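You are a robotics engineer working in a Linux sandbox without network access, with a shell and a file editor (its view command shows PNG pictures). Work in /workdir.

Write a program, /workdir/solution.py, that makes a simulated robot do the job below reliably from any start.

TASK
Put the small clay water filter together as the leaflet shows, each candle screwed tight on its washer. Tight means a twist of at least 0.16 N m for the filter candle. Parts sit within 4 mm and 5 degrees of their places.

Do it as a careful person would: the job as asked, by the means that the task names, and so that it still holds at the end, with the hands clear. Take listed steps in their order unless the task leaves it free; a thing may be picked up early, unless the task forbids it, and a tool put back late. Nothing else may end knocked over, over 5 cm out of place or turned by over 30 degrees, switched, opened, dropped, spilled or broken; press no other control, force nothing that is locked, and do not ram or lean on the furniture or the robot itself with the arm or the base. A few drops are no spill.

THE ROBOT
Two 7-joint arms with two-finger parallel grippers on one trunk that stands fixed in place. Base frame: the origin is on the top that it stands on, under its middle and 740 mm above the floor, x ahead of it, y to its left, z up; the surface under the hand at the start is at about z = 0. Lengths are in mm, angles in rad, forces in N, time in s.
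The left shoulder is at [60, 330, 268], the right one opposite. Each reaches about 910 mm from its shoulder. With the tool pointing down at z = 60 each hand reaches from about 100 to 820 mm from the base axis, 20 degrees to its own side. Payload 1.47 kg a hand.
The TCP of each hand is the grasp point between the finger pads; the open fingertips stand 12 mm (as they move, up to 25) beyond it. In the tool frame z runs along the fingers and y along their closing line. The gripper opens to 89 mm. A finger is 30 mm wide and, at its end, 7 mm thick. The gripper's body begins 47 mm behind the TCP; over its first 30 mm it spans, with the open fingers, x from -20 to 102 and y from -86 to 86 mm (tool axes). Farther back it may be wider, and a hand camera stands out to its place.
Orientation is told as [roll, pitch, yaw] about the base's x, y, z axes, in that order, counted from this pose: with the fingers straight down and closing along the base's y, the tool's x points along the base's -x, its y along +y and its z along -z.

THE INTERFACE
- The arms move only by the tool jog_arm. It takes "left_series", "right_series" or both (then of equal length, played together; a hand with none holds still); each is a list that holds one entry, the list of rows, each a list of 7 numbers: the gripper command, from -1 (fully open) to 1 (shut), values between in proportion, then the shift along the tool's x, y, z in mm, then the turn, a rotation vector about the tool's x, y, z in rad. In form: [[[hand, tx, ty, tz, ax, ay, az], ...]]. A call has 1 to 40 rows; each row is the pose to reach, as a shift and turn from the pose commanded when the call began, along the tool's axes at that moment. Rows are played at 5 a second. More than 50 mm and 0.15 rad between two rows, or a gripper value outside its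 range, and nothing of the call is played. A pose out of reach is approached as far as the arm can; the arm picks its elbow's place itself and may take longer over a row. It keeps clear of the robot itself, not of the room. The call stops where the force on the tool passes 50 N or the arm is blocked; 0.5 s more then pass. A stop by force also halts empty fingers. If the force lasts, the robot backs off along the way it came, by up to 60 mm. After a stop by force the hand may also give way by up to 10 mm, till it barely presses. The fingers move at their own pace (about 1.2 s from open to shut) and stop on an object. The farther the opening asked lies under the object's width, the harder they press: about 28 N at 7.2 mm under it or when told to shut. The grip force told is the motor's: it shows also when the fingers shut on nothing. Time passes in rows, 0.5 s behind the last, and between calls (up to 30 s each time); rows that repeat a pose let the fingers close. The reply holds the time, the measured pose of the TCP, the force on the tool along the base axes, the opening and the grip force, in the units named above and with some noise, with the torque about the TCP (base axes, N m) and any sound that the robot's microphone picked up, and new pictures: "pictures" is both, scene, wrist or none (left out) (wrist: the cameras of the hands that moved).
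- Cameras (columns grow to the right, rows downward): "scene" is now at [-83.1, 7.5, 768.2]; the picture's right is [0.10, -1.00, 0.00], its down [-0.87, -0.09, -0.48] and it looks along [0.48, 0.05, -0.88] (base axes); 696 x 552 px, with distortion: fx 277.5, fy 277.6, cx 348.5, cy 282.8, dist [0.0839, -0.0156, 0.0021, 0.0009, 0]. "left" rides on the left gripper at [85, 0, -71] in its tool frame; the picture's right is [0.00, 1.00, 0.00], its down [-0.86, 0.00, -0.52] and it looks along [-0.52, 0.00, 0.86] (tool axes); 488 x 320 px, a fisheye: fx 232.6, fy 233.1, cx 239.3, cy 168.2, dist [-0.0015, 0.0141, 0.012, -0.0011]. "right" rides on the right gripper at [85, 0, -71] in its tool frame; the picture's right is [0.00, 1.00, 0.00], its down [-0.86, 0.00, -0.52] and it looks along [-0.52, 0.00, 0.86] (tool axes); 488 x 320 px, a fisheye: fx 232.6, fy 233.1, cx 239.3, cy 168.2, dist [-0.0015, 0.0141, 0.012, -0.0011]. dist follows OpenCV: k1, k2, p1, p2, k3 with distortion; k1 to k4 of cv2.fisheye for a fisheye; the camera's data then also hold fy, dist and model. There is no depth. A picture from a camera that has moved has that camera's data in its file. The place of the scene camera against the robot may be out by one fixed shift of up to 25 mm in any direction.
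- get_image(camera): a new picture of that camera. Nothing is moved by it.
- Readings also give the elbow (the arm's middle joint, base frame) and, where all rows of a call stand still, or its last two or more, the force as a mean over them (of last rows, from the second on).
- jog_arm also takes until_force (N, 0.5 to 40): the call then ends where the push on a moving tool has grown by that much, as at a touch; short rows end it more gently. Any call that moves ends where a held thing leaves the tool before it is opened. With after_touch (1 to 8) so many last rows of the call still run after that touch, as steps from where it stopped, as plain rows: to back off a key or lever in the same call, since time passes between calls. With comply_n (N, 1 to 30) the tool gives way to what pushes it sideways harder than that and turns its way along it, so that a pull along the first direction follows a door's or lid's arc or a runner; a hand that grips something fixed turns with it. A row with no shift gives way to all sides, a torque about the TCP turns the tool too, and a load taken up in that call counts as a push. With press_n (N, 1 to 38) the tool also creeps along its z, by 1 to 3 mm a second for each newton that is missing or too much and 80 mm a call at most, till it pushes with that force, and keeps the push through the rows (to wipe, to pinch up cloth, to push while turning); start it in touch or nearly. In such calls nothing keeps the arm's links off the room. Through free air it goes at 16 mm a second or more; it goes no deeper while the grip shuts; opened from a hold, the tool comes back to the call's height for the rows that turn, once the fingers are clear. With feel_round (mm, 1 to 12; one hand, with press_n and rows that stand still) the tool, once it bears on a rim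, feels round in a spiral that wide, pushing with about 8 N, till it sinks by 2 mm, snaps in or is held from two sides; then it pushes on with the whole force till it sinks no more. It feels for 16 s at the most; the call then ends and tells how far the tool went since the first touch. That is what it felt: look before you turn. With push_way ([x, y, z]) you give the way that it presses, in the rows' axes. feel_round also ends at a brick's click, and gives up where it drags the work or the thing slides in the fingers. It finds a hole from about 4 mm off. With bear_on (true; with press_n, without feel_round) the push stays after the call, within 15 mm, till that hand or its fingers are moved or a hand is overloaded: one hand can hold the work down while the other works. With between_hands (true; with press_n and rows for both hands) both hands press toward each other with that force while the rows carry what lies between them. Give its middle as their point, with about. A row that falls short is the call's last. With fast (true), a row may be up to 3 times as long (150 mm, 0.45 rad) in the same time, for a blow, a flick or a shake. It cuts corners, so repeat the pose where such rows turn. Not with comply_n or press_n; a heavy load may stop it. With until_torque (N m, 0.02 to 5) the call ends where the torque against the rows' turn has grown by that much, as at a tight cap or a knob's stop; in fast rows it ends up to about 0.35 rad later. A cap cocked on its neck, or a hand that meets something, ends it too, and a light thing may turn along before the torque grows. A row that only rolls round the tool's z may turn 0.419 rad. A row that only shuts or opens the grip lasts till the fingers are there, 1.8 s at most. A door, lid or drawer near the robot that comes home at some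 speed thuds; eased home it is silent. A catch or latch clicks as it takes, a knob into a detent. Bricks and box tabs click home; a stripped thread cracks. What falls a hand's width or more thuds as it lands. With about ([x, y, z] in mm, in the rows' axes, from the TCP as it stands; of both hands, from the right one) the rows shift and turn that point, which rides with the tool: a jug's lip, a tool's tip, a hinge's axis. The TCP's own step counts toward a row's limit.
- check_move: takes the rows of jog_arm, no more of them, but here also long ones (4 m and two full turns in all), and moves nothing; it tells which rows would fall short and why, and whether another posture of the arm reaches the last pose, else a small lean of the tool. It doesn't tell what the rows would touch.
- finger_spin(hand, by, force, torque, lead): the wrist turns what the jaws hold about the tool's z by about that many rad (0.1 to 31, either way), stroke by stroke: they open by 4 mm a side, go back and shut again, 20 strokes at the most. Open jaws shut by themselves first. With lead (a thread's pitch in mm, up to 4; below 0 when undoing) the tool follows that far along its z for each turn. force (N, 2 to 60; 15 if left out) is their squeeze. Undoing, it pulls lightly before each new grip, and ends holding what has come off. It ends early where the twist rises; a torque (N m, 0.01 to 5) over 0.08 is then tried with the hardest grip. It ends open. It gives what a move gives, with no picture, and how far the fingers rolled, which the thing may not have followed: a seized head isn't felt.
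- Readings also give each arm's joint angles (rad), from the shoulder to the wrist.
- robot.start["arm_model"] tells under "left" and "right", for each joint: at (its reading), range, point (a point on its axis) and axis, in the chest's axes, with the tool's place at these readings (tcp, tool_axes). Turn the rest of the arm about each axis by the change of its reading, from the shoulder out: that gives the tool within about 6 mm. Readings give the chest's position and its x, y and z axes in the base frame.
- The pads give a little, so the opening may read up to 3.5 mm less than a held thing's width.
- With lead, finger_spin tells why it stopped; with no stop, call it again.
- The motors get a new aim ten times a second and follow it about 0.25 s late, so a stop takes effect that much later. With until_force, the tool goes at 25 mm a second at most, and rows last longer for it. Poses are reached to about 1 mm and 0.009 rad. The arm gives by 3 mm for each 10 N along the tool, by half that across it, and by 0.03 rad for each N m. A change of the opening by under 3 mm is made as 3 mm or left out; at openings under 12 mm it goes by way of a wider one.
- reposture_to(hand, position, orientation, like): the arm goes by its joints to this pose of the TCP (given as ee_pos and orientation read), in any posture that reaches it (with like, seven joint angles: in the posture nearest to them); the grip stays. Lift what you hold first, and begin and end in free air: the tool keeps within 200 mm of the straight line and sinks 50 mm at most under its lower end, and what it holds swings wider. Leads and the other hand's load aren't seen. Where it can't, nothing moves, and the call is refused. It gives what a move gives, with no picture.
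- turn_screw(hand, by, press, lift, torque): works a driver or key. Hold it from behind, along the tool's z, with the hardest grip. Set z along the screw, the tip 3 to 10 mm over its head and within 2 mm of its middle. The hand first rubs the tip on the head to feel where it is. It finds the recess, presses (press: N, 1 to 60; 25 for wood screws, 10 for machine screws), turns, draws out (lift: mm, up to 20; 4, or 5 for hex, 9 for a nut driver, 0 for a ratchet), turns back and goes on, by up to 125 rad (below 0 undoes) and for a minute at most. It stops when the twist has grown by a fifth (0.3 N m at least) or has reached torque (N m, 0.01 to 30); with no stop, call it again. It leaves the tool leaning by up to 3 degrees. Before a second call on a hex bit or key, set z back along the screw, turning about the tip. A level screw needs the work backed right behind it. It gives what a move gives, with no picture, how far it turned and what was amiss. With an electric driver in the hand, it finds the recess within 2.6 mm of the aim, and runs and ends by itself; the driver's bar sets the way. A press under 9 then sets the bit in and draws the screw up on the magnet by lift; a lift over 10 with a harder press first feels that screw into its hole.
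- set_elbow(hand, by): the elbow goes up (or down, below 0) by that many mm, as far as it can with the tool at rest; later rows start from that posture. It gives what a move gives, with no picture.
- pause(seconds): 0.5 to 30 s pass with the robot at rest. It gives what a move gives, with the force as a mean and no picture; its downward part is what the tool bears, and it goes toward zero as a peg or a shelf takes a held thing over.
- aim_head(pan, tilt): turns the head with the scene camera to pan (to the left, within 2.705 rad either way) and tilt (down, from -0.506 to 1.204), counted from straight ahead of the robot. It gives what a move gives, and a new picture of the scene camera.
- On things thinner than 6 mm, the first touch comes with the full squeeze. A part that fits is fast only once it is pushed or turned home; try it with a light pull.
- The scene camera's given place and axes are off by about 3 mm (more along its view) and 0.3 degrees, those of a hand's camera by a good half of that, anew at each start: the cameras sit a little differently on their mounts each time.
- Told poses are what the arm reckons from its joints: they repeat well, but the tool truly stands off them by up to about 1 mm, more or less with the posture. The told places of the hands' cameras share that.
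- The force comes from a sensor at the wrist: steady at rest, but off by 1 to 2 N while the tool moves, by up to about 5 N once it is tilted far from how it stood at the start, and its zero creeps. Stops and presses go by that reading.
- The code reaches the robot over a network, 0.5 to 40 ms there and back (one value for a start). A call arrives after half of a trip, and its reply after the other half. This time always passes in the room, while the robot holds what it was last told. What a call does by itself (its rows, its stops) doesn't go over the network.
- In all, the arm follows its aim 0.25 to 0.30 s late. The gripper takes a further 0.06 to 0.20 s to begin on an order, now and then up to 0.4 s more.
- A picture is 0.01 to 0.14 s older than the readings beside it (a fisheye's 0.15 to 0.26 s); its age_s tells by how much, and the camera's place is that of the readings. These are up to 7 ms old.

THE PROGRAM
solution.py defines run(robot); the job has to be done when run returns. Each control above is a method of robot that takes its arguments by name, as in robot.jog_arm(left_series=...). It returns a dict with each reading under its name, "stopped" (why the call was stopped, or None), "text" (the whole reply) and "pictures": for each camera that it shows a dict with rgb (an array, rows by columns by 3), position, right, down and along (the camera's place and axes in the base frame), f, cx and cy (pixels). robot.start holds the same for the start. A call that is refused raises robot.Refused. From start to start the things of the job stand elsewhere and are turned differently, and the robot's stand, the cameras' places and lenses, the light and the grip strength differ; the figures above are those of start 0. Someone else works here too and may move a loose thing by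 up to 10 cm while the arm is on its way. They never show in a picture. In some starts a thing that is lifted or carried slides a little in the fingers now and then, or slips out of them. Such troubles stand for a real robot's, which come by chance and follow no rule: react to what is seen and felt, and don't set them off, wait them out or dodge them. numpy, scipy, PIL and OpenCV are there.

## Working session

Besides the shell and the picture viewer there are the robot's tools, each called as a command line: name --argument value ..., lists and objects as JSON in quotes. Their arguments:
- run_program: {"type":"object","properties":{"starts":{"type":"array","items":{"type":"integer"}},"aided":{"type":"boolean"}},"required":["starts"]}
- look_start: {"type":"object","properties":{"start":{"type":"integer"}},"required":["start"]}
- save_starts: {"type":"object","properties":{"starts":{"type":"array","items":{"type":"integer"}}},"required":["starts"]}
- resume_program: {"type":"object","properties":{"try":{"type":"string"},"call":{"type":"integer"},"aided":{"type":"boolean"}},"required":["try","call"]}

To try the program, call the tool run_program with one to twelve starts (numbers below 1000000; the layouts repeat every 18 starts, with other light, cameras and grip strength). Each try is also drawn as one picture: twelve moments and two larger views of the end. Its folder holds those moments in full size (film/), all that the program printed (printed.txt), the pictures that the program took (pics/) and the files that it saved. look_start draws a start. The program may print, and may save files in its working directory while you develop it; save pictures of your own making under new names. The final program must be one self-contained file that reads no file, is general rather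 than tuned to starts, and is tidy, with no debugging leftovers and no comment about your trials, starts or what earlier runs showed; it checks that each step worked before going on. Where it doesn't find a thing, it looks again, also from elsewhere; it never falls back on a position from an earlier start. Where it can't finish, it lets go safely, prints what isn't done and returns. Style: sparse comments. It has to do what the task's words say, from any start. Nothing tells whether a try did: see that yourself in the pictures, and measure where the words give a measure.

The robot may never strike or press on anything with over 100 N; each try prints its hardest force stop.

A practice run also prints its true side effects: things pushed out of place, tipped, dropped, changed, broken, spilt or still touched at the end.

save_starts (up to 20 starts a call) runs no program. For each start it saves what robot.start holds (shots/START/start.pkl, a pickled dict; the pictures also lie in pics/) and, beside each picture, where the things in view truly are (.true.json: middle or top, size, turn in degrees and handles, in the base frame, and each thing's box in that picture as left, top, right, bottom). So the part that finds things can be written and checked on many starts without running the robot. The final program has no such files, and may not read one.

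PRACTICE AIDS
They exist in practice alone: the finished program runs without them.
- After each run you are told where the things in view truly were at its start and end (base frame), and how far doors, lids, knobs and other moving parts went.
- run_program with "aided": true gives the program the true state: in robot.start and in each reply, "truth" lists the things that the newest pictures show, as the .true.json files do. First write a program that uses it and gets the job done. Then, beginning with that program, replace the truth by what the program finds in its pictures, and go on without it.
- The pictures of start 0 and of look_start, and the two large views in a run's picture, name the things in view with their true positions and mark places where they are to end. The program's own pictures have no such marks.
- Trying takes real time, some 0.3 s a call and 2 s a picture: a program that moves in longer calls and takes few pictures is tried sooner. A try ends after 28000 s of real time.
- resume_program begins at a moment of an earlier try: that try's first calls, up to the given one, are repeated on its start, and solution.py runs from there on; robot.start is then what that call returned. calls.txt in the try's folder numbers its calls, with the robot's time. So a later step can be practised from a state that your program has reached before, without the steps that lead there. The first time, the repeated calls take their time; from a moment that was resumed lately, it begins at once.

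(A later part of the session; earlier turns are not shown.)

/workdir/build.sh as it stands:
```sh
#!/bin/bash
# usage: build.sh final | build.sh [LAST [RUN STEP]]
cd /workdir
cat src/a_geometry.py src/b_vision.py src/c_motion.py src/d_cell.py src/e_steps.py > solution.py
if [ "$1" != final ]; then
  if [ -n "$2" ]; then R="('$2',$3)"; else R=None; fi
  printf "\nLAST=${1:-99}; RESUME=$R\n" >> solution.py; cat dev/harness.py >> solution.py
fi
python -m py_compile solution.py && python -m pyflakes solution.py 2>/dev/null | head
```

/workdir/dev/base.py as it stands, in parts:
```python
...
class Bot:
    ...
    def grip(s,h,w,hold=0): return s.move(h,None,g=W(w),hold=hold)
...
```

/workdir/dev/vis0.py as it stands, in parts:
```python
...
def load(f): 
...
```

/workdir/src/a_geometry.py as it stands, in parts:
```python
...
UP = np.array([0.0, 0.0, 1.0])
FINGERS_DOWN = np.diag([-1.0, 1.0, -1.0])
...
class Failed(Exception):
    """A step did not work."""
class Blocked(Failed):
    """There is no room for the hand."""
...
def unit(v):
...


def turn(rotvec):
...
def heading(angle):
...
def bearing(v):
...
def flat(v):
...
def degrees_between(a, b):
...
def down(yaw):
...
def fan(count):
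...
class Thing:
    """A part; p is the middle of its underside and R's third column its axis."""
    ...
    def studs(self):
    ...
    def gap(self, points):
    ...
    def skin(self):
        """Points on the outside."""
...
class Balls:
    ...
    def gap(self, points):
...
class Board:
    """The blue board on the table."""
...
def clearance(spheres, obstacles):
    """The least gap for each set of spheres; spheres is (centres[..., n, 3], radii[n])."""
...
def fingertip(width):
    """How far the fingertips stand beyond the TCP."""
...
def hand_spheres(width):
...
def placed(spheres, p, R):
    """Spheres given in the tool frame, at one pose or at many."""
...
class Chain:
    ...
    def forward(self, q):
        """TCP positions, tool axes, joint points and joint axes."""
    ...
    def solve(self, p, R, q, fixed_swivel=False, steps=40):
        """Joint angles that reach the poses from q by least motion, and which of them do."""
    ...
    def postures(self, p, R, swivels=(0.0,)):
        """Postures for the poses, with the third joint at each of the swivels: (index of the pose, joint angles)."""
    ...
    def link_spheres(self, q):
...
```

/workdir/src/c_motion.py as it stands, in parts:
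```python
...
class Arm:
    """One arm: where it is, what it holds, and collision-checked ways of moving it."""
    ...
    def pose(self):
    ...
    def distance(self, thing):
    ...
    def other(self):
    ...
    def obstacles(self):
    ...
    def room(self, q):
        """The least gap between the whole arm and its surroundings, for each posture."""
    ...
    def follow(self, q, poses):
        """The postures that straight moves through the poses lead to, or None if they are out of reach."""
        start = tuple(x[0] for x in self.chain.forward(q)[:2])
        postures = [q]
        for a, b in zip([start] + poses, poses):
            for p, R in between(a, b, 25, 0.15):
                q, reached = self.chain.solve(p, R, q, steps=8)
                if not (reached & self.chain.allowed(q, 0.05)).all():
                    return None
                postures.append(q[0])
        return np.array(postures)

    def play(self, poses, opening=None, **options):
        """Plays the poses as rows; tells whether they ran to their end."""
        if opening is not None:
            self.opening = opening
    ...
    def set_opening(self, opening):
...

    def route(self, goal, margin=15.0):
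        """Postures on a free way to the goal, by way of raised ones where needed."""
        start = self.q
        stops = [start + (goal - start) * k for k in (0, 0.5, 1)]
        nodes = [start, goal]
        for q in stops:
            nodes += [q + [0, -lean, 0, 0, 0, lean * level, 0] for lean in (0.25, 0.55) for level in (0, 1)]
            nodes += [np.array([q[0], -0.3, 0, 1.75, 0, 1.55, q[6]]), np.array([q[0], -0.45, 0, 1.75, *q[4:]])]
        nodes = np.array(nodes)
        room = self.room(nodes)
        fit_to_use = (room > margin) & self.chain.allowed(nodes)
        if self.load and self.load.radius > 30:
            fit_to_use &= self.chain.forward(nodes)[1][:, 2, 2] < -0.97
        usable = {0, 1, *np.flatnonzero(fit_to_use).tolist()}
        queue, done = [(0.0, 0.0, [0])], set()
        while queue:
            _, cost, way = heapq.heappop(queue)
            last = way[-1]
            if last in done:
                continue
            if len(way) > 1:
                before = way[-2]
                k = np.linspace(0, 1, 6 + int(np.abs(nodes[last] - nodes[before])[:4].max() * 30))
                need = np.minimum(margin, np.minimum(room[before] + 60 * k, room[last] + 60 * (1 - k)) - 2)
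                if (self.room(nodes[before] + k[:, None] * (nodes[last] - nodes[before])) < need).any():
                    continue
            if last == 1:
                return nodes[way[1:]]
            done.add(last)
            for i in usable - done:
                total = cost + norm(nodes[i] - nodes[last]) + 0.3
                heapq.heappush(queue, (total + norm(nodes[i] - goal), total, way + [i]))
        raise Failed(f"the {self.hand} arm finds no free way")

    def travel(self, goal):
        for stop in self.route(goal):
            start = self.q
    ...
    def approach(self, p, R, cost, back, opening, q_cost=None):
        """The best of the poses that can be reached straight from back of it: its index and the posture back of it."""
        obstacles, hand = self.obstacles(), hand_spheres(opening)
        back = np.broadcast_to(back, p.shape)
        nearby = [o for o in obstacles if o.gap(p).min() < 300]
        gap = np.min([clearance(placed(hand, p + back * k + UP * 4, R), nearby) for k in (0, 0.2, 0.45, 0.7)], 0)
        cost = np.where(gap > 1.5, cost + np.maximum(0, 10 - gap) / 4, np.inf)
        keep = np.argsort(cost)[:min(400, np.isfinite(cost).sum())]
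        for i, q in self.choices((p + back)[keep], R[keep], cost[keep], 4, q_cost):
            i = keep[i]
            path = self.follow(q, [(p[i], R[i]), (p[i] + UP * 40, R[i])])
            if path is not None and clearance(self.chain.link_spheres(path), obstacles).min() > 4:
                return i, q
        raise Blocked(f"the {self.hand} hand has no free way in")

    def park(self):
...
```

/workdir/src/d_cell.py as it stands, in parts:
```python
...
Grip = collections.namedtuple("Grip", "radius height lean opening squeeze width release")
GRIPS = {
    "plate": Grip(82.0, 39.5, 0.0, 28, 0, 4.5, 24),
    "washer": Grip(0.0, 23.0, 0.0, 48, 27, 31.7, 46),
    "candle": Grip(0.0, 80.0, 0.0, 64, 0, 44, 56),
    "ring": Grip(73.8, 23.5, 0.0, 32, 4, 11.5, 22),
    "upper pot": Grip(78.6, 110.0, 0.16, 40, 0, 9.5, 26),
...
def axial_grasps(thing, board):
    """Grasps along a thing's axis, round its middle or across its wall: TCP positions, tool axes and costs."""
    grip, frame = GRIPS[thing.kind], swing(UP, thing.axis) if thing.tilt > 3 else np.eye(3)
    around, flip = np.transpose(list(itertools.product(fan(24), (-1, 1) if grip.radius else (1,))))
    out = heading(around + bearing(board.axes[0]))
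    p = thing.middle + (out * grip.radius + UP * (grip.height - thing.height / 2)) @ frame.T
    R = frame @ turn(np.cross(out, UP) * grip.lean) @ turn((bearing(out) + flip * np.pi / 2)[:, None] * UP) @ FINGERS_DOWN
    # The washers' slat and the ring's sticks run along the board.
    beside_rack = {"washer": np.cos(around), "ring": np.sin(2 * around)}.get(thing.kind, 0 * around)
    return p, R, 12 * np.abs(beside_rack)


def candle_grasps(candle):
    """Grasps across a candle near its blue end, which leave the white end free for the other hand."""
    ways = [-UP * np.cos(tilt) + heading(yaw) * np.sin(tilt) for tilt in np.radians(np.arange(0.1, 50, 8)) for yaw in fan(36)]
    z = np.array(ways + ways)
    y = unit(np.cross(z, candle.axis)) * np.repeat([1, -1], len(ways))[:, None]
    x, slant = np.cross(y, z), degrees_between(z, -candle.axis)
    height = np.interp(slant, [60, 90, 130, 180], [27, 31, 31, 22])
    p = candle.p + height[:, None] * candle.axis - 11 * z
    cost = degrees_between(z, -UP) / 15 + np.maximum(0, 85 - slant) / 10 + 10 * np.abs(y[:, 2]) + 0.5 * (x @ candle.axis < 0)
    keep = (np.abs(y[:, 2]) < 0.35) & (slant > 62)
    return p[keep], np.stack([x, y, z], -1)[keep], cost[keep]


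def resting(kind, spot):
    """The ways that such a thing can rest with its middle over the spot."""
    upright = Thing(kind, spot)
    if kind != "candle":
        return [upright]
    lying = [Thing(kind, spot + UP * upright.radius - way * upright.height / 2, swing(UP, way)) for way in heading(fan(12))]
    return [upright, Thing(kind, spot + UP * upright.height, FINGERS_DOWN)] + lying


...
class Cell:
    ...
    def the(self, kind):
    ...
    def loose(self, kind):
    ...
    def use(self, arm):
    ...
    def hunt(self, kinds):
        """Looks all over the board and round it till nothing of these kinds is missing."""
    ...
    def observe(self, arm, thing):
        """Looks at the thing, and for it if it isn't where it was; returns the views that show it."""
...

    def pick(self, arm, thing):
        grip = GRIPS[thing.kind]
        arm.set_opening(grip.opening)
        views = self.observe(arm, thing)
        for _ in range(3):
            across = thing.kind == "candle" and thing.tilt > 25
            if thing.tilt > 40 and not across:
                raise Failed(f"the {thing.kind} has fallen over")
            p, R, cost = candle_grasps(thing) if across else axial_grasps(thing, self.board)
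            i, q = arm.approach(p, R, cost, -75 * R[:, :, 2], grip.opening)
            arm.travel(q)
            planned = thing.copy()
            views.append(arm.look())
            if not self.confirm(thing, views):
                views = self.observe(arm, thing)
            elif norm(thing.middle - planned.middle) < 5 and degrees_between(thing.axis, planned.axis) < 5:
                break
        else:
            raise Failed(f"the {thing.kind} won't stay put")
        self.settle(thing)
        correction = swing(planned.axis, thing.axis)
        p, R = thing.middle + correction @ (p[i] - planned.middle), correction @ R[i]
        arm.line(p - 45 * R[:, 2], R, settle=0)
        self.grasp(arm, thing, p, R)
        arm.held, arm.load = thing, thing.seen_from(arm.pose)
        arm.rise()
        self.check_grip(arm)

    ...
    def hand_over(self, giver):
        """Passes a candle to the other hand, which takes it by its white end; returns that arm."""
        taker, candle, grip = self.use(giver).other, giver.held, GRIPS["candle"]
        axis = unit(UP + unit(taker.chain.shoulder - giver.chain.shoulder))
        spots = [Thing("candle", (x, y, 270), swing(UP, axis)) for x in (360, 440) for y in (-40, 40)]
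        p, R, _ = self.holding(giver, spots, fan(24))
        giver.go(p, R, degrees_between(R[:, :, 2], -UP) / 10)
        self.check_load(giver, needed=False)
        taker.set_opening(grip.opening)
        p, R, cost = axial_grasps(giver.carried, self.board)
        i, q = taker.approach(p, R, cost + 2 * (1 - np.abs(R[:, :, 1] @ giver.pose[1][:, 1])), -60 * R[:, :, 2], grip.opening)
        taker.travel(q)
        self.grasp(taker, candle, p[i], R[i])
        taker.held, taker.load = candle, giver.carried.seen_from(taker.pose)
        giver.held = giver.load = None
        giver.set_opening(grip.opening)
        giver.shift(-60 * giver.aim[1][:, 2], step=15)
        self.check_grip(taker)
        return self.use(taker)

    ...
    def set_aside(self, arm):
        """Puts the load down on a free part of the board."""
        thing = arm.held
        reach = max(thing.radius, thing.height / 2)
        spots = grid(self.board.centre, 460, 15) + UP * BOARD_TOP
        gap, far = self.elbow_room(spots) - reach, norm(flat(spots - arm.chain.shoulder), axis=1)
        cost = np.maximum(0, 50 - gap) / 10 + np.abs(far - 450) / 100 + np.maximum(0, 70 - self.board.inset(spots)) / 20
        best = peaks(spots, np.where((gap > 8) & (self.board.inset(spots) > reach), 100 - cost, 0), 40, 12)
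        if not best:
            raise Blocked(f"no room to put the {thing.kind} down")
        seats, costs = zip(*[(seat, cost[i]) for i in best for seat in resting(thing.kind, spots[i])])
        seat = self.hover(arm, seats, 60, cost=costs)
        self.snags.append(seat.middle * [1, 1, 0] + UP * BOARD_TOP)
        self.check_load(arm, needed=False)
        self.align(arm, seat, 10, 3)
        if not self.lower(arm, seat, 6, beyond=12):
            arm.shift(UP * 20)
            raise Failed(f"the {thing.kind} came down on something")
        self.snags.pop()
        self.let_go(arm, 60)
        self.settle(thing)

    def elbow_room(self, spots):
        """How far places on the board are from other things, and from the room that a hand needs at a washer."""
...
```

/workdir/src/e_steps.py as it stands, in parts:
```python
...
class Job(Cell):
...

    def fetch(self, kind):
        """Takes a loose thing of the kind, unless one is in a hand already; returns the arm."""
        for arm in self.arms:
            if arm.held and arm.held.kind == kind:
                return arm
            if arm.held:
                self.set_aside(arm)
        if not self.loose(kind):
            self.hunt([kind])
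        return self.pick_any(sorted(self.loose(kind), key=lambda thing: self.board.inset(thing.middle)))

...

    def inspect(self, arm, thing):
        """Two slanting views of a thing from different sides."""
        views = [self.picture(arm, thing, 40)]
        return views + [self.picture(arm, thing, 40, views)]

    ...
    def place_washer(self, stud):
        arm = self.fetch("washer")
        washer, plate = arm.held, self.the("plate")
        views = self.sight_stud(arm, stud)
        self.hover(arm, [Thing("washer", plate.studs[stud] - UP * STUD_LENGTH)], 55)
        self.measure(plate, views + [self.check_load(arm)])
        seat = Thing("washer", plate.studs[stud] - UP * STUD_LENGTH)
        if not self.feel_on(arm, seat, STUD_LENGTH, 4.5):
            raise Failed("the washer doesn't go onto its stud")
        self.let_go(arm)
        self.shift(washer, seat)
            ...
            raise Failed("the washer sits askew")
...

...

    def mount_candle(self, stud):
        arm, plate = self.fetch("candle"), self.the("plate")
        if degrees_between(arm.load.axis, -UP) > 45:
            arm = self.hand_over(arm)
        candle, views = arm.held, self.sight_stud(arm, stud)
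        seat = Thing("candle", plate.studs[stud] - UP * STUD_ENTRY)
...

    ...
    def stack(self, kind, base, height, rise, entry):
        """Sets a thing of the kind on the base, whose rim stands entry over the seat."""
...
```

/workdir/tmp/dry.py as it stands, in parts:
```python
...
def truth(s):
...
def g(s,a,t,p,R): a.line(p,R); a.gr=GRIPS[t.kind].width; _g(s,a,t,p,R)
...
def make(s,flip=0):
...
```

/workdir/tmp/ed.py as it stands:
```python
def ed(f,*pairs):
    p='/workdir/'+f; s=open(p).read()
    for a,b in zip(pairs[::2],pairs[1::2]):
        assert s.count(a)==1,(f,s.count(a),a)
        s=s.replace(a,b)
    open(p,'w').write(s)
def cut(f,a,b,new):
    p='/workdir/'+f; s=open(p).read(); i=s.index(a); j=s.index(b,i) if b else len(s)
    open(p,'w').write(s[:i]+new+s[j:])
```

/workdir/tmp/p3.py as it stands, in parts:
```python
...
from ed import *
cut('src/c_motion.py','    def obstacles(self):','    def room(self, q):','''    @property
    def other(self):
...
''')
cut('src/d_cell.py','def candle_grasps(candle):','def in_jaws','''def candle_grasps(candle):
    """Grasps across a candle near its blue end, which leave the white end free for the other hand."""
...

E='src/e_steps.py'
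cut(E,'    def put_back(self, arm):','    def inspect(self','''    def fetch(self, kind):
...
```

```bash
cd /workdir && cat > tmp/p4.py <<'EOF'
import sys; sys.path.insert(0,'tmp')
from ed import *
cut('src/d_cell.py','    around, flip = np.transpose','def candle_grasps','''    sways = (0, 0.18, -0.18, 0.35, -0.35) if thing.kind == "washer" else (0,)
    around, flip, sway = np.transpose(list(itertools.product(fan(24), (-1, 1) if grip.radius else (1,), sways)))
    out, lift = heading(around + bearing(board.axes[0])), grip.height - thing.height / 2
    square = frame @ turn(np.cross(out, UP) * grip.lean) @ turn((bearing(out) + flip * np.pi / 2)[:, None] * UP) @ FINGERS_DOWN
    R = square @ turn(sway[:, None] * [0, 1, 0])
    p = thing.middle + (out * grip.radius + UP * lift) @ frame.T + lift * (square - R)[:, :, 2] + 20 * sway[:, None] * R[:, :, 0]
    # The washers' slat and the ring's sticks run along the board.
    beside_rack = {"washer": np.cos(around), "ring": np.sin(2 * around)}.get(thing.kind, 0 * around)
    return p, R, 12 * np.abs(beside_rack) + 3 * np.abs(sway)


''')
ed('src/d_cell.py','''        arm.set_opening(grip.opening)
        views = self.observe(arm, thing)
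        for _ in range(3):
            across = thing.kind == "candle" and thing.tilt > 25
            if thing.tilt > 40 and not across:
                raise Failed(f"the {thing.kind} has fallen over")
            p, R, cost = candle_grasps(thing) if across else axial_grasps(thing, self.board)
            i, q = arm.approach(p, R, cost, -75 * R[:, :, 2], grip.opening)
            arm.travel(q)''','''        self.plan_grasp(arm, thing)
        arm.set_opening(grip.opening)
        views = self.observe(arm, thing)
        for _ in range(3):
            p, R, q = self.plan_grasp(arm, thing)
            arm.travel(q)''','p, R = thing.middle + correction @ (p[i] - planned.middle), correction @ R[i]','p, R = thing.middle + correction @ (p - planned.middle), correction @ R',
'''    def pick(self, arm, thing):''','''    def plan_grasp(self, arm, thing):
        """The best free grasp, and the posture to approach it from."""
        across = thing.kind == "candle" and thing.tilt > 25
        if thing.tilt > 40 and not across:
            raise Failed(f"the {thing.kind} has fallen over")
        p, R, cost = candle_grasps(thing) if across else axial_grasps(thing, self.board)
        i, q = arm.approach(p, R, cost, -75 * R[:, :, 2], GRIPS[thing.kind].opening)
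        return p[i], R[i], q

    def pick(self, arm, thing):''')
ed('src/e_steps.py','STUD_LENGTH, 4.5):','STUD_LENGTH, 9):')
EOF
python tmp/p4.py; python - <<'EOF'
import sys; sys.argv=['x']; sys.path.insert(0,'/workdir/tmp')
from dry import *
w=Thing('washer',(0,0,19)); p,R,c=axial_grasps(w,Board((0,0,0),0))
for i in range(30,35): print(p[i],R[i][:,2],[ (p[i]+R[i]@[x,0,24.5])[2].round(1) for x in(-15,15)], R[i].T@(w.middle-p[i]))
EOF
python tmp/dry.py "[3]" v 2>&1 | head -52 | uniq
```

```text
[ 0.  0. 42.] [ 0.  0. -1.] [np.float64(17.5), np.float64(17.5)] [ 0.  0. 21.]
[-0.22  0.   42.31] [ 0.18 -0.   -0.98] [np.float64(15.5), np.float64(20.9)] [-3.6  0.  21. ]
[ 0.22 -0.   42.31] [-0.18  0.   -0.98] [np.float64(20.9), np.float64(15.5)] [ 3.6 -0.  21. ]
[-0.63  0.   43.13] [ 0.34 -0.   -0.94] [np.float64(15.0), np.float64(25.3)] [-7.  0. 21.]
[ 0.63 -0.   43.13] [-0.34  0.   -0.94] [np.float64(25.3), np.float64(15.0)] [ 7. -0. 21.]
  step 1
    ap l [760. 301.  45.] lean 0 cost 0.5 [ 0.   1.   0.   0.9  0.   1.3 -0.5] room 51
    ap l [217. -23.  45.] lean 2 cost 1.9 [ 1.2 -0.1  0.   2.5 -0.1  0.7 -0.4] room 45
  step 2
    ap r [ 188. -104.   51.] lean 0 cost 0.0 [ 1.1 -0.6  0.   2.9 -0.   0.9 -1. ] room 60
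    ap r [175. -87.  51.] lean 0 cost 0.0 [ 1.1 -0.6  0.   2.9 -0.   0.8 -1.2] room 48
    ap r [365. 163. 188.] lean 0 cost 0.0 [ 1.   0.4  0.   1.5 -0.   1.2 -2.2] room 37
  step 3
    ap r [ 236. -287.   43.] lean 20 cost 1.1 [ 0.4 -0.5  0.   2.8 -0.1  1.1 -0.3] room 64
    ap r [ 236. -287.   43.] lean 20 cost 1.1 [ 0.4 -0.5  0.   2.8 -0.1  1.1  2.9] room 62
    ap r [398. 113. 185.] lean 20 cost 1.3 [ 1.1  0.3  0.   1.7 -0.4  1.2  1.7] room 39
  step 4
    ap r [ 276. -247.   42.] lean 10 cost 0.5 [ 0.4 -0.5  0.   2.8 -0.1  1.   2.8] room 68
    ap r [329.  89. 184.] lean 10 cost 0.7 [ 1.1  0.1  0.   1.9 -0.2  1.2  1.9] room 39
  step 5
    ap l [ 198. -327.   43.] lean 20 cost 4.2 [1.2 0.7 0.  1.4 0.4 1.  1.5] room 39
    ap l [385.  41. 185.] lean 20 cost 1.3 [ 0.6 -0.3  0.   2.4  0.4  0.9  2. ] room 42
  step 6
    ap l [694. 212.  45.] lean 0 cost 0.0 [ 0.2  0.7  0.   1.4  0.   1.1 -0.2] room 44
    ap l [694. 212.  45.] lean 0 cost 0.0 [ 0.2  0.7  0.   1.4  0.   1.1 -0.2] room 41
    ap r [440. -97. 327.] lean 45 cost 0.0 [ 0.1 -0.3  0.   2.2  0.8  1.3  1.4] room 35
    ap r [398. 113. 251.] lean 0 cost 0.0 [ 0.9  0.3  0.   1.3 -0.   1.6 -2.2] room 99
  step 7
    ap r [217. -23.  45.] lean 0 cost 0.5 [ 1.1 -0.2  0.   2.6 -0.   0.8  2.7] room 36
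    ap r [217. -23.  45.] lean 0 cost 0.5 [ 1.1 -0.2  0.   2.6 -0.   0.8  2.7] room 35
    ap l [360.  97. 327.] lean 45 cost 0.0 [ 0.1 -0.6  0.   2.4  0.8  1.4  1.5] room 35
    ap l [329.  89. 251.] lean 0 cost 0.0 [ 0.7 -0.4  0.   2.1  0.   1.5  2.3] room 41
  step 8
    ap l [491. 215.  45.] lean 16 cost 3.3 [ 0.2  0.3  0.   1.9  0.1  1.2 -2. ] room 34
    ap r [440. -17. 327.] lean 45 cost 0.0 [ 0.3 -0.3  0.   2.1  0.8  1.2 -1.6] room 35
    ap r [385.  41. 251.] lean 0 cost 0.0 [ 0.9  0.1  0.   1.6 -0.   1.5 -2.3] room 41
  step 9
    ap r [385.  41. 244.] lean 0 cost 0.0 [ 0.9  0.   0.   1.8 -0.   1.3 -1.2] room 27
  step 10
    ap r [ 377. -186.   44.] lean 0 cost 0.0 [ 0.4 -0.2  0.   2.6 -0.   0.7 -0.4] room 76
    ap r [ 377. -186.   44.] lean 0 cost 0.0 [ 0.4 -0.2  0.   2.6 -0.   0.7 -0.4] room 71
    ap r [423.  29. 206.] lean 0 cost 0.0 [ 0.8  0.1  0.   1.7 -0.   1.3 -0. ] room 30
  step 11
    ap l [578. 412. 122.] lean 9 cost 0.0 [-0.1  0.2  0.   1.8 -0.2  1.1  0.3] room 55
    ap l [519. 336. 122.] lean 9 cost 0.0 [-0.   0.2  0.   1.9 -0.   1.2 -1.6] room 47
    ap l [391.   5. 275.] lean 9 cost 0.6 [ 0.7 -0.1  0.   1.8  0.1  1.4  1. ] room 30
  step 12
    ap l [587. 127.  64.] lean 0 cost 0.0 [0.4 0.4 0.  1.8 0.  1.  0.1] room 56
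    ap l [587. 127.  64.] lean 0 cost 0.0 [ 0.4  0.4  0.   1.8 -0.   1.  -0.9] room 58
  FAILED step 12 Failed the left arm finds no free way
3 0 calls 359 pics 60 t 15
  step 1
    ap l [736. 317.  45.] lean 0 cost 0.0 [ 0.   0.8  0.   1.1 -0.   1.2 -0.5] room 29
```

```bash
cd /workdir && cat > tmp/w.py <<'EOF'
import sys; sys.argv=sys.argv[:1]; sys.path.insert(0,'/workdir/tmp')
from dry import *
import traceback
_r=Arm.route
def r(a,goal,margin=15.):
    try: return _r(a,goal,margin)
    except Failed:
        print(a.q,goal,a.chain.forward(np.array([a.q,goal]))[0],a.room(np.array([a.q,goal]))); traceback.print_stack(limit=6); raise
Arm.route=r
job=make(3)
for a in job.arms: a.park()
steps=[job.secure_candles,job.place_plate]+[functools.partial(f,i) for f in (job.place_washer,job.mount_candle) for i in range(3)]+[job.centre_plate,job.place_ring,job.place_upper_pot,job.place_lid,job.withdraw]
for st in steps: st()
EOF
python tmp/w.py 2>&1 | head -16
```

```text
  File "<string>", line 1265, in observe
  File "<string>", line 1261, in picture
  File "<string>", line 1036, in view
  File "<string>", line 985, in go
  File "<string>", line 955, in travel
  File "/workdir/tmp/w.py", line 8, in r
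    print(a.q,goal,a.chain.forward(np.array([a.q,goal]))[0],a.room(np.array([a.q,goal]))); traceback.print_stack(limit=6); raise
[ 0.37  0.47  0.    1.82 -0.    0.86 -0.94] [ 0.56 -0.34  0.    1.87 -0.    1.61 -1.01] [[586.78 127.08  94.03]
 [370.85 134.81 405.47]] [30.03 70.97]
Traceback (most recent call last):
  File "/workdir/tmp/w.py", line 13, in <module>
    for st in steps: st()
                     ~~^^
  File "<string>", line 1753, in place_lid
  File "<string>", line 1726, in stack
  File "<string>", line 1265, in observe
```

```bash
cd /workdir && cat > tmp/p5.py <<'EOF'
import sys; sys.path.insert(0,'tmp')
from ed import *
ed('src/c_motion.py','''np.array([q[0], -0.45, 0, 1.75, *q[4:]])]
''','''np.array([q[0], -0.45, 0, 1.75, *q[4:]])]
            p, R = self.chain.forward(q)[:2]
            lifted, reached = self.chain.solve(p + np.outer([70, 150, 240, 320], UP), R, [q] * 4, fixed_swivel=True)
            nodes += list(lifted[reached])
''')
EOF
python tmp/p5.py; (python tmp/dry.py "range(0,9)" > tmp/d0.txt 2>&1 &  python tmp/dry.py "range(9,18)" > tmp/d1.txt 2>&1; wait); cat tmp/d0.txt tmp/d1.txt
```

```text
Traceback (most recent call last):
  File "/workdir/tmp/dry.py", line 67, in <module>
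    job=make(s,flip); t0=time.time()
  File "/workdir/tmp/dry.py", line 58, in make
    l=[t for t in T if 'leaflet' in t['name']][0]; y=np.radians(l['yaw']-90); job.leaflet=Leaflet(np.array(l['centre'])-54*heading(y),y)
      ~~~~~~~~~~~~~~~~~~~~~~~~~~~~~~~~~~~~~~~~^^^
IndexError: list index out of range
  FAILED step 8 Failed no hand can get at the candle
9 0 calls 211 pics 34 t 18
9 1 calls 362 pics 61 t 20
  FAILED step 6 Blocked the right hand has no free way in
10 0 calls 144 pics 28 t 8
  FAILED step 6 Blocked the right hand has no free way in
10 1 calls 146 pics 28 t 8
  FAILED step 7 Failed the left arm finds no free way
11 0 calls 202 pics 34 t 12
11 1 calls 388 pics 64 t 24
12 0 calls 408 pics 67 t 23
12 1 calls 412 pics 67 t 23
  FAILED step 6 Blocked the right hand has no free way in
13 0 calls 173 pics 31 t 11
  FAILED step 6 Blocked the right hand has no free way in
13 1 calls 171 pics 31 t 10
  FAILED step 7 Blocked the right hand has no free way in
14 0 calls 212 pics 36 t 19
  FAILED step 6 Failed the left arm finds no free way
14 1 calls 145 pics 28 t 10
  FAILED step 8 Failed no hand can get at the candle
15 0 calls 230 pics 37 t 14
  FAILED step 8 Failed no hand can get at the candle
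15 1 calls 233 pics 37 t 13
  FAILED step 6 Blocked the right hand has no free way in
16 0 calls 148 pics 28 t 9
  FAILED step 6 Blocked the right hand has no free way in
16 1 calls 145 pics 28 t 9
  FAILED step 1 Failed no hand can get at the candle
17 0 calls 4 pics 0 t 0
  FAILED step 6 Blocked the right hand has no free way in
17 1 calls 169 pics 31 t 10
```

```bash
cd /workdir && cat > tmp/p6.py <<'EOF'
import sys; sys.path.insert(0,'tmp')
from ed import *
ed('tmp/dry.py',"l=[t for t in T if 'leaflet'","l=[t for t in T+truth(2 if B else 3) if 'leaflet'")
cut('src/d_cell.py','def candle_grasps','def resting','''def candle_grasps(candle):
    """Grasps across a candle; the cheap ones are near its blue end and leave the white end to the other hand."""
    tilt, yaw, flip, height = np.transpose(list(itertools.product(np.radians(np.arange(0.1, 50, 8)), fan(24), (1, -1), (30, 45, 62))))
    z = heading(yaw + bearing(candle.axis)) * np.sin(tilt)[:, None] - UP * np.cos(tilt)[:, None]
    y = unit(np.cross(z, candle.axis)) * flip[:, None]
    x, slant = np.cross(y, z), degrees_between(z, -candle.axis)
    height = np.clip(height, np.interp(slant, [0, 35, 70], [69, 55, 25]), np.interp(slant, [110, 145, 180], [66, 35, 22]))
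    p = candle.p + height[:, None] * candle.axis - 11 * z
    cost = np.degrees(tilt) / 15 + 10 * np.abs(y[:, 2]) + 0.5 * (x @ candle.axis < 0)
    cost += np.where(passable(height, slant), np.maximum(0, 85 - slant) / 10, 7)
    keep = np.abs(y[:, 2]) < 0.35
    return p[keep], np.stack([x, y, z], -1)[keep], cost[keep]


def passable(height, slant):
    """Whether a candle gripped at that height, that many degrees off its axis, leaves room for the other hand."""
    return (height < 37) & (slant > 68)


''')
ed('src/d_cell.py','''        gap, far = self.elbow_room(spots) - reach, norm(flat(spots - arm.chain.shoulder), axis=1)
        cost = np.maximum(0, 50 - gap) / 10 + np.abs(far - 450) / 100 +''','''        gap, far = self.elbow_room(spots) - reach, [norm(flat(spots - a.chain.shoulder), axis=1) for a in self.arms]
        cost = np.maximum(0, 50 - gap) / 10 + np.maximum(0, np.abs(np.subtract(far, 430)) - 120).sum(0) / 40
        cost +=''')
E='src/e_steps.py'
cut(E,'    def fetch(self, kind):','    def inspect(self','''    def fetch(self, kind, suits=lambda arm, thing: True):
        """Takes a loose thing of the kind, unless one is in a hand already; returns the arm."""
        for arm in self.arms:
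            if arm.held and arm.held.kind == kind:
                return arm
            if arm.held:
                self.set_aside(arm)
        if not self.loose(kind):
            self.hunt([kind])
        return self.pick_any(sorted(self.loose(kind), key=lambda thing: norm(thing.p - self.the("lower pot").p)), suits)

    def pick_any(self, things, suits=lambda arm, thing: True):
        """Takes the first of the things that a hand can get at, with a hand that suits it if it can; returns the arm."""
        choices = [(arm, thing) for thing in things for arm in self.arms if arm.distance(thing) < 880]
        choices.sort(key=lambda pair: (not suits(*pair), pair[0].distance(pair[1]) > pair[0].other.distance(pair[1])))
        for arm, thing in choices:
            with contextlib.suppress(Blocked):
                self.pick(self.use(arm), thing)
                return arm
        raise Failed(f"no hand can get at the {things[0].kind}")

''')
ed(E,'''    def mount_candle(self, stud):
        arm, plate = self.fetch("candle"), self.the("plate")
        if degrees_between(arm.load.axis, -UP) > 45:
            arm = self.hand_over(arm)
''','''    def fetch_candle(self, stud):
        """Gets a candle, held by its white end, into a hand that reaches over the stud; returns that arm."""
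        over = self.the("plate").studs[stud] + UP * 190
        able = [arm for arm in self.arms if len(arm.chain.postures(np.tile(over, (4, 1)), down(fan(4)[:, None]))[0])]
        for _ in range(4):
            arm = self.fetch("candle", lambda arm, candle: (arm.other if candle.tilt > 25 else arm) in able)
            slant, height = degrees_between(arm.load.axis, -UP), (UP * 11 - arm.load.p) @ arm.load.axis
            if slant < 12 and arm in able:
                return arm
            if passable(height, slant) and arm.other in able:
                return self.hand_over(arm)
            self.set_aside(arm)
        raise Failed("can't get a candle into the right grip")

    def mount_candle(self, stud):
        arm, plate = self.fetch_candle(stud), self.the("plate")
''')
EOF
python tmp/p6.py; (python tmp/dry.py "range(0,9)" > tmp/d0.txt 2>&1 &  python tmp/dry.py "range(9,18)" > tmp/d1.txt 2>&1; wait); cat tmp/d0.txt tmp/d1.txt
```

```text
0 0 calls 351 pics 60 t 21
0 1 calls 351 pics 60 t 20
1 0 calls 361 pics 61 t 23
1 1 calls 385 pics 64 t 25
2 0 calls 342 pics 60 t 21
2 1 calls 362 pics 63 t 23
3 0 calls 381 pics 64 t 25
3 1 calls 379 pics 64 t 22
4 0 calls 383 pics 64 t 24
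4 1 calls 384 pics 64 t 25
5 0 calls 387 pics 64 t 25
5 1 calls 360 pics 61 t 20
6 0 calls 402 pics 67 t 29
6 1 calls 400 pics 67 t 28
7 0 calls 362 pics 61 t 22
7 1 calls 386 pics 64 t 26
8 0 calls 373 pics 64 t 23
  FAILED step 6 Failed the right arm finds no free way
8 1 calls 129 pics 26 t 5
  FAILED step 8 Failed no hand can get at the candle
9 0 calls 210 pics 34 t 16
  FAILED step 8 Failed no hand can get at the candle
9 1 calls 211 pics 34 t 15
10 0 calls 377 pics 64 t 21
10 1 calls 375 pics 64 t 26
11 0 calls 383 pics 64 t 25
11 1 calls 387 pics 64 t 21
12 0 calls 406 pics 67 t 24
12 1 calls 411 pics 67 t 26
  FAILED step 7 Failed the right arm finds no free way
13 0 calls 196 pics 34 t 14
13 1 calls 382 pics 64 t 26
14 0 calls 374 pics 64 t 26
  FAILED step 8 Failed the left arm finds no free way
14 1 calls 247 pics 41 t 14
  FAILED step 8 Failed no hand can get at the candle
15 0 calls 230 pics 37 t 11
  FAILED step 8 Failed no hand can get at the candle
15 1 calls 234 pics 37 t 12
16 0 calls 376 pics 64 t 19
16 1 calls 376 pics 64 t 21
17 0 calls 381 pics 64 t 20
17 1 calls 400 pics 67 t 21
```

```bash
cd /workdir && cat > tmp/w.py <<'EOF'
import sys; args=sys.argv[1:]; sys.argv=sys.argv[:1]; sys.path.insert(0,'/workdir/tmp')
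from dry import *
import traceback
_r=Arm.route
def r(a,goal,margin=15.):
    try: return _r(a,goal,margin)
    except Failed:
        print(a.hand,a.q,goal,a.chain.forward(np.array([a.q,goal]))[0].round().tolist(),a.room(np.array([a.q,goal])),[f.name for f in traceback.extract_stack()][-7:],'other',a.other.q,a.other.pose[0]); raise
Arm.route=r
for s,f in eval(args[0]):
  job=make(s,f)
  for a in job.arms: a.park()
  steps=[job.secure_candles,job.place_plate]+[functools.partial(f,i) for f in (job.place_washer,job.mount_candle) for i in range(3)]+[job.centre_plate,job.place_ring,job.place_upper_pot,job.place_lid,job.withdraw]
  try:
    for st in steps: st()
  except Failed as e:
    print(s,f,e)
    if 'get at' in str(e):
      for c in job.loose('candle'):
        p,R,cost=candle_grasps(c); a=job.arms[0]; ob=a.obstacles()
        G=np.array([np.min([clearance(placed(hand_spheres(64),p-75*R[:,:,2]*k+UP*4,R),[o]) for k in (0,.2,.45,.7)],0) for o in ob]); g=G.min(0)
        print(c.middle,c.axis,[(getattr(t,'kind',type(t).__name__),t.gap(c.skin()).min().round()) for t in ob if t.gap(c.skin()).min()<60])
        for i in np.argsort(-g)[:4]:
            ix,q=a.chain.postures(p[i],R[i],(0,-.5,.5,-1,1)); o=ob[G[:,i].argmin()]
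            print('  gap',g[i].round(1),getattr(o,'kind',type(o).__name__),R[i][:,2],'h',((p[i]-c.p)@c.axis).round(),clearance(a.chain.link_spheres(q),ob) if len(q) else None)
EOF
python tmp/w.py "[(8,1),(13,0),(9,0)]" & python tmp/w.py "[(14,1),(15,0)]"; wait
```

```text
right [ 1.13  0.33 -0.01  2.19 -0.36  0.4   0.04] [ 0.43 -0.01  0.    2.26 -1.77 -0.79  1.04] [[302.0, 150.0, 73.0], [359.0, 52.0, 297.0]] [16.17 97.29] ['<module>', 'mount_candle', 'fetch_candle', 'hand_over', 'go', 'travel', 'r'] other [-0.4  -0.7   0.    2.02  0.    1.82 -0.  ] [281.02 423.55 440.  ]
8 1 the right arm finds no free way
right [ 1.11  1.12 -0.    0.77 -0.12  1.16 -0.66] [ 0.54 -0.    0.    2.03  0.91  1.    1.59] [[406.0, 318.0, 75.0], [441.0, 53.0, 299.0]] [ 7.83 69.06] ['<module>', 'mount_candle', 'fetch_candle', 'hand_over', 'go', 'travel', 'r'] other [-0.4  -0.7   0.    2.02  0.    1.82 -0.  ] [281.05 423.46 440.  ]
13 0 the right arm finds no free way
9 0 no hand can get at the candle
[848. 292.  22.] [-0.12 -0.99  0.  ] [('candle', np.float64(-0.0)), ('Board', np.float64(-0.0))]
  gap 10.0 candle [-0. -0. -1.] h 45.0 None
  gap 10.0 candle [-0. -0. -1.] h 45.0 None
  gap 10.0 candle [ 0.  0. -1.] h 45.0 None
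  gap 10.0 candle [ 0.  0. -1.] h 45.0 None
left [-0.53  0.32  0.    1.78 -0.46  0.62  0.84] [-0.66  0.65  0.    1.57  0.17  0.66 -0.5 ] [[607.0, 688.0, 240.0], [603.0, 731.0, 105.0]] [24.49  9.57] ['mount_candle', 'fetch_candle', 'fetch', 'pick_any', 'pick', 'travel', 'r'] other [-0.4  -0.7   0.    2.02 -0.    1.82  0.  ] [ 281.05 -423.46  440.  ]
14 1 the left arm finds no free way
15 0 no hand can get at the candle
[703. 258.  34.] [0.74 0.67 0.  ] [('upper pot', np.float64(25.0)), ('lid', np.float64(45.0)), ('candle', np.float64(-0.0)), ('Board', np.float64(-0.0))]
  gap 9.4 upper pot [-0.55 -0.5  -0.67] h 70.0 None
  gap 9.4 upper pot [-0.55 -0.5  -0.67] h 70.0 None
  gap 6.0 upper pot [-0.47 -0.24 -0.85] h 68.0 None
  gap 6.0 upper pot [-0.47 -0.24 -0.85] h 68.0 None
```

```bash
cd /workdir && cat > tmp/p7.py <<'EOF'
import sys; sys.path.insert(0,'tmp')
from ed import *
ed('src/d_cell.py','''    p = candle.p + height[:, None] * candle.axis - 11 * z
''','''    # The fingertips go this far past the candle's axis without touching what it lies on.
    past = np.minimum(12.4, (20 - 35.5 * np.abs(y[:, 2]) - 15 * np.abs(x[:, 2])) / -z[:, 2])
    p = candle.p + height[:, None] * candle.axis + (past - fingertip(44))[:, None] * z
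''','keep = np.abs(y[:, 2]) < 0.35','keep = past > 4','np.radians(np.arange(0.1, 50, 8))','np.radians(np.arange(0.1, 50, 6.2))','10 * np.abs(y[:, 2])','6 * np.abs(y[:, 2])',
'Grip(0.0, 80.0, 0.0, 64, 0, 44, 56)','Grip(0.0, 80.0, 0.0, 57, 0, 44, 56)',
'''        taker.set_opening(grip.opening)''','''        taker.set_opening(wide)''','-60 * R[:, :, 2], grip.opening)','-60 * R[:, :, 2], wide)','giver.set_opening(grip.opening)','giver.set_opening(wide)',
'taker, candle, grip = self.use(giver).other, giver.held, GRIPS["candle"]','taker, candle, wide = self.use(giver).other, giver.held, 66')
ed('src/c_motion.py','''        cost = np.where(gap > 1.5, cost''','''        in_reach = norm(p + back - 247 * R[:, :, 2] - self.chain.shoulder, axis=1) < 715
        cost = np.where(in_reach & (gap > 1.5), cost''',
'''    def route(self, goal, margin=15.0):
        """Postures on a free way to the goal, by way of raised ones where needed."""''','''    def route(self, goal, margin):
        """Postures on a free way to the goal, by way of raised ones where needed; None if there is no way."""''',
'''                return nodes[way[1:]]''','''                return list(nodes[way[1:]])''',
'''        raise Failed(f"the {self.hand} arm finds no free way")

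    def travel(self, goal):
        for stop in self.route(goal):''','''        return None

    def travel(self, goal):
        stops = self.route(goal, 20) or self.route(goal, 12) or self.route(goal, 6)
        if not stops:
            raise Blocked(f"the {self.hand} arm finds no free way")
        for stop in stops:''')
ed('src/e_steps.py','lambda arm, candle: (arm.other if candle.tilt > 25 else arm) in able)','lambda a, candle: (a.other if candle.tilt > 25 else a) in able and a.distance(candle) < 620)')
EOF
python tmp/p7.py; (python tmp/dry.py "range(0,9)" > tmp/d0.txt 2>&1 &  python tmp/dry.py "range(9,18)" > tmp/d1.txt 2>&1; wait); cat tmp/d0.txt tmp/d1.txt | paste - - 
```

```text
0 0 calls 352 pics 60 t 20	0 1 calls 352 pics 60 t 20
1 0 calls 363 pics 61 t 21	1 1 calls 388 pics 64 t 23
2 0 calls 346 pics 60 t 19	2 1 calls 365 pics 63 t 15
3 0 calls 383 pics 64 t 19	3 1 calls 382 pics 64 t 24
4 0 calls 385 pics 64 t 25	4 1 calls 378 pics 64 t 22
5 0 calls 389 pics 64 t 22	5 1 calls 362 pics 61 t 19
6 0 calls 402 pics 67 t 19	6 1 calls 402 pics 67 t 25
7 0 calls 364 pics 61 t 21	7 1 calls 363 pics 61 t 21
8 0 calls 377 pics 64 t 25	8 1 calls 377 pics 64 t 21
9 0 calls 365 pics 61 t 23	9 1 calls 367 pics 61 t 22
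10 0 calls 403 pics 67 t 26	10 1 calls 398 pics 67 t 28
11 0 calls 385 pics 64 t 24	11 1 calls 389 pics 64 t 23
12 0 calls 408 pics 67 t 25	12 1 calls 405 pics 67 t 25
13 0 calls 404 pics 67 t 26	13 1 calls 409 pics 67 t 27
14 0 calls 406 pics 67 t 30	14 1 calls 424 pics 70 t 29
15 0 calls 388 pics 64 t 22	15 1 calls 414 pics 67 t 27
16 0 calls 400 pics 67 t 23	16 1 calls 399 pics 67 t 27
17 0 calls 400 pics 67 t 27	17 1 calls 406 pics 67 t 26
```

```bash
cd /workdir && sed -i 's/FAILS=7/FAILS=4/' dev/harness.py && ./build.sh
```

```text
(no output)
```

run_program --starts '[3,2]' --aided true

```text
start 3: the program ran to its end; ended at 414 s after 333 calls; force stops 0; side effects: filter washer1 is still touched; picture: runs/021_start3/film.png
truly, at the start (base frame, mm): candle plate middle [117.0, -145.0, 27.0], turned 45.0 degrees; rubber washer middle [197.0, -327.0, 21.0], turned 45.0 degrees; rubber washer middle [236.0, -287.0, 21.0], turned 45.0 degrees; rubber washer middle [276.0, -247.0, 21.0], turned 45.0 degrees; sealing ring middle [325.0, -134.0, 23.0], turned 45.0 degrees; upper clay pot middle [598.0, 336.0, 71.0], turned 45.0 degrees; clay lid middle [587.0, 127.0, 35.0], turned 45.0 degrees; filter candle middle [748.0, 309.0, 34.0], turned -122.0 degrees; filter candle middle [707.0, 207.0, 34.0], turned 69.0 degrees; filter candle middle [480.0, 203.0, 34.0], turned -36.0 degrees; lower clay pot middle [393.0, 59.0, 85.0], turned 45.0 degrees; filter board middle [407.0, 46.0, 10.0], turned 45.0 degrees; filter leaflet middle [414.0, 448.0, 133.0], turned 44.0 degrees
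truly, at the end (base frame, mm): candle plate middle [372.0, 83.0, 164.0], turned 79.0 degrees; rubber washer middle [197.0, -327.0, 21.0], turned 45.0 degrees; rubber washer middle [352.0, 46.0, 300.0], turned 60.0 degrees; rubber washer middle [407.0, 122.0, 174.0], turned 45.0 degrees; sealing ring middle [325.0, -134.0, 23.0], turned 45.0 degrees; upper clay pot middle [598.0, 336.0, 71.0], turned 45.0 degrees; clay lid middle [587.0, 127.0, 35.0], turned 45.0 degrees; filter candle middle [219.0, -10.0, 34.0], turned 180.0 degrees; filter candle middle [708.0, 208.0, 34.0], turned 69.0 degrees; filter candle middle [478.0, 204.0, 34.0], turned -36.0 degrees; lower clay pot middle [393.0, 59.0, 85.0], turned 45.0 degrees; filter board middle [407.0, 46.0, 10.0], turned 45.0 degrees; filter leaflet middle [414.0, 448.0, 133.0], turned 44.0 degrees
the washer doesn't go onto its stud; trying again
the washer sits askew; trying again
the washer isn't where it was; trying again
can't see the stud; trying again
can't see the stud; trying again
91, in go
    return self.travel(q)
           ~~~~~~~~~~~^^^
  File "solution.py", line 968, in travel
    self.cell.reply = self.robot.reposture_to(
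                      ~~~~~~~~~~~~~~~~~~~~~~~^
        hand=self.hand, position=p.tolist(), like=q.tolist(),
        ^^^^^^^^^^^^^^^^^^^^^^^^^^^^^^^^^^^^^^^^^^^^^^^^^^^^^
        orientation=Rotation.from_matrix(R @ FINGERS_DOWN).as_euler("xyz").tolist())
        ^^^^^^^^^^^^^^^^^^^^^^^^^^^^^^^^^^^^^^^^^^^^^^^^^^^^^^^^^^^^^^^^^^^^^^^^^^^^
  File "solution.py", line 1842, in call
    if _S.n>BUDGET or _S.fails>FAILS: raise RuntimeError('dev budget')
                                      ^^^^^^^^^^^^^^^^^^^^^^^^^^^^^^^^
RuntimeError: dev budget

start 2: the program ran to its end; ended at 552 s after 455 calls; force stops 0; side effects: filter washer0 is still touched; picture: runs/021_start2/film.png
truly, at the start (base frame, mm): candle plate middle [435.0, -170.0, 27.0], turned 90.0 degrees; rubber washer middle [620.0, -242.0, 21.0], turned 90.0 degrees; rubber washer middle [620.0, -186.0, 21.0], turned 90.0 degrees; rubber washer middle [620.0, -130.0, 21.0], turned 90.0 degrees; sealing ring middle [575.0, -15.0, 23.0], turned 90.0 degrees; upper clay pot middle [485.0, 578.0, 71.0], turned -95.0 degrees; clay lid middle [575.0, 355.0, 35.0], turned 90.0 degrees; filter candle middle [615.0, 570.0, 58.0], turned 90.0 degrees; filter candle middle [653.0, 654.0, 27.0], turned 166.0 degrees; filter candle middle [273.0, 212.0, 23.0], turned 160.0 degrees; lower clay pot middle [486.0, 170.0, 85.0], turned 90.0 degrees; filter leaflet middle [230.0, 460.0, 133.0], turned 90.0 degrees; filter board middle [505.0, 170.0, 10.0], turned 90.0 degrees
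truly, at the end (base frame, mm): candle plate middle [455.0, 172.0, 164.0], turned 124.0 degrees; rubber washer middle [454.0, 174.0, 293.0], turned -48.0 degrees; rubber washer middle [413.0, 152.0, 174.0], turned 127.0 degrees; rubber washer middle [451.0, 214.0, 163.0], turned 105.0 degrees; sealing ring middle [575.0, -15.0, 23.0], turned 90.0 degrees; upper clay pot middle [485.0, 578.0, 71.0], turned -95.0 degrees; clay lid middle [575.0, 355.0, 35.0], turned 90.0 degrees; filter candle middle [615.0, 570.0, 58.0], turned 90.0 degrees; filter candle middle [653.0, 654.0, 27.0], turned 166.0 degrees; filter candle middle [273.0, 212.0, 23.0], turned 160.0 degrees; lower clay pot middle [486.0, 170.0, 85.0], turned 90.0 degrees; filter board middle [505.0, 170.0, 10.0], turned 90.0 degrees; filter leaflet middle [230.0, 460.0, 133.0], turned 90.0 degrees
the washer sits askew; trying again
the washer isn't where it was; trying again
the washer met something on its way down; trying again
can't see the stud; trying again
can't see the stud; trying again
91, in go
    return self.travel(q)
           ~~~~~~~~~~~^^^
  File "solution.py", line 968, in travel
    self.cell.reply = self.robot.reposture_to(
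                      ~~~~~~~~~~~~~~~~~~~~~~~^
        hand=self.hand, position=p.tolist(), like=q.tolist(),
        ^^^^^^^^^^^^^^^^^^^^^^^^^^^^^^^^^^^^^^^^^^^^^^^^^^^^^
        orientation=Rotation.from_matrix(R @ FINGERS_DOWN).as_euler("xyz").tolist())
        ^^^^^^^^^^^^^^^^^^^^^^^^^^^^^^^^^^^^^^^^^^^^^^^^^^^^^^^^^^^^^^^^^^^^^^^^^^^^
  File "solution.py", line 1842, in call
    if _S.n>BUDGET or _S.fails>FAILS: raise RuntimeError('dev budget')
                                      ^^^^^^^^^^^^^^^^^^^^^^^^^^^^^^^^
RuntimeError: dev budget
```

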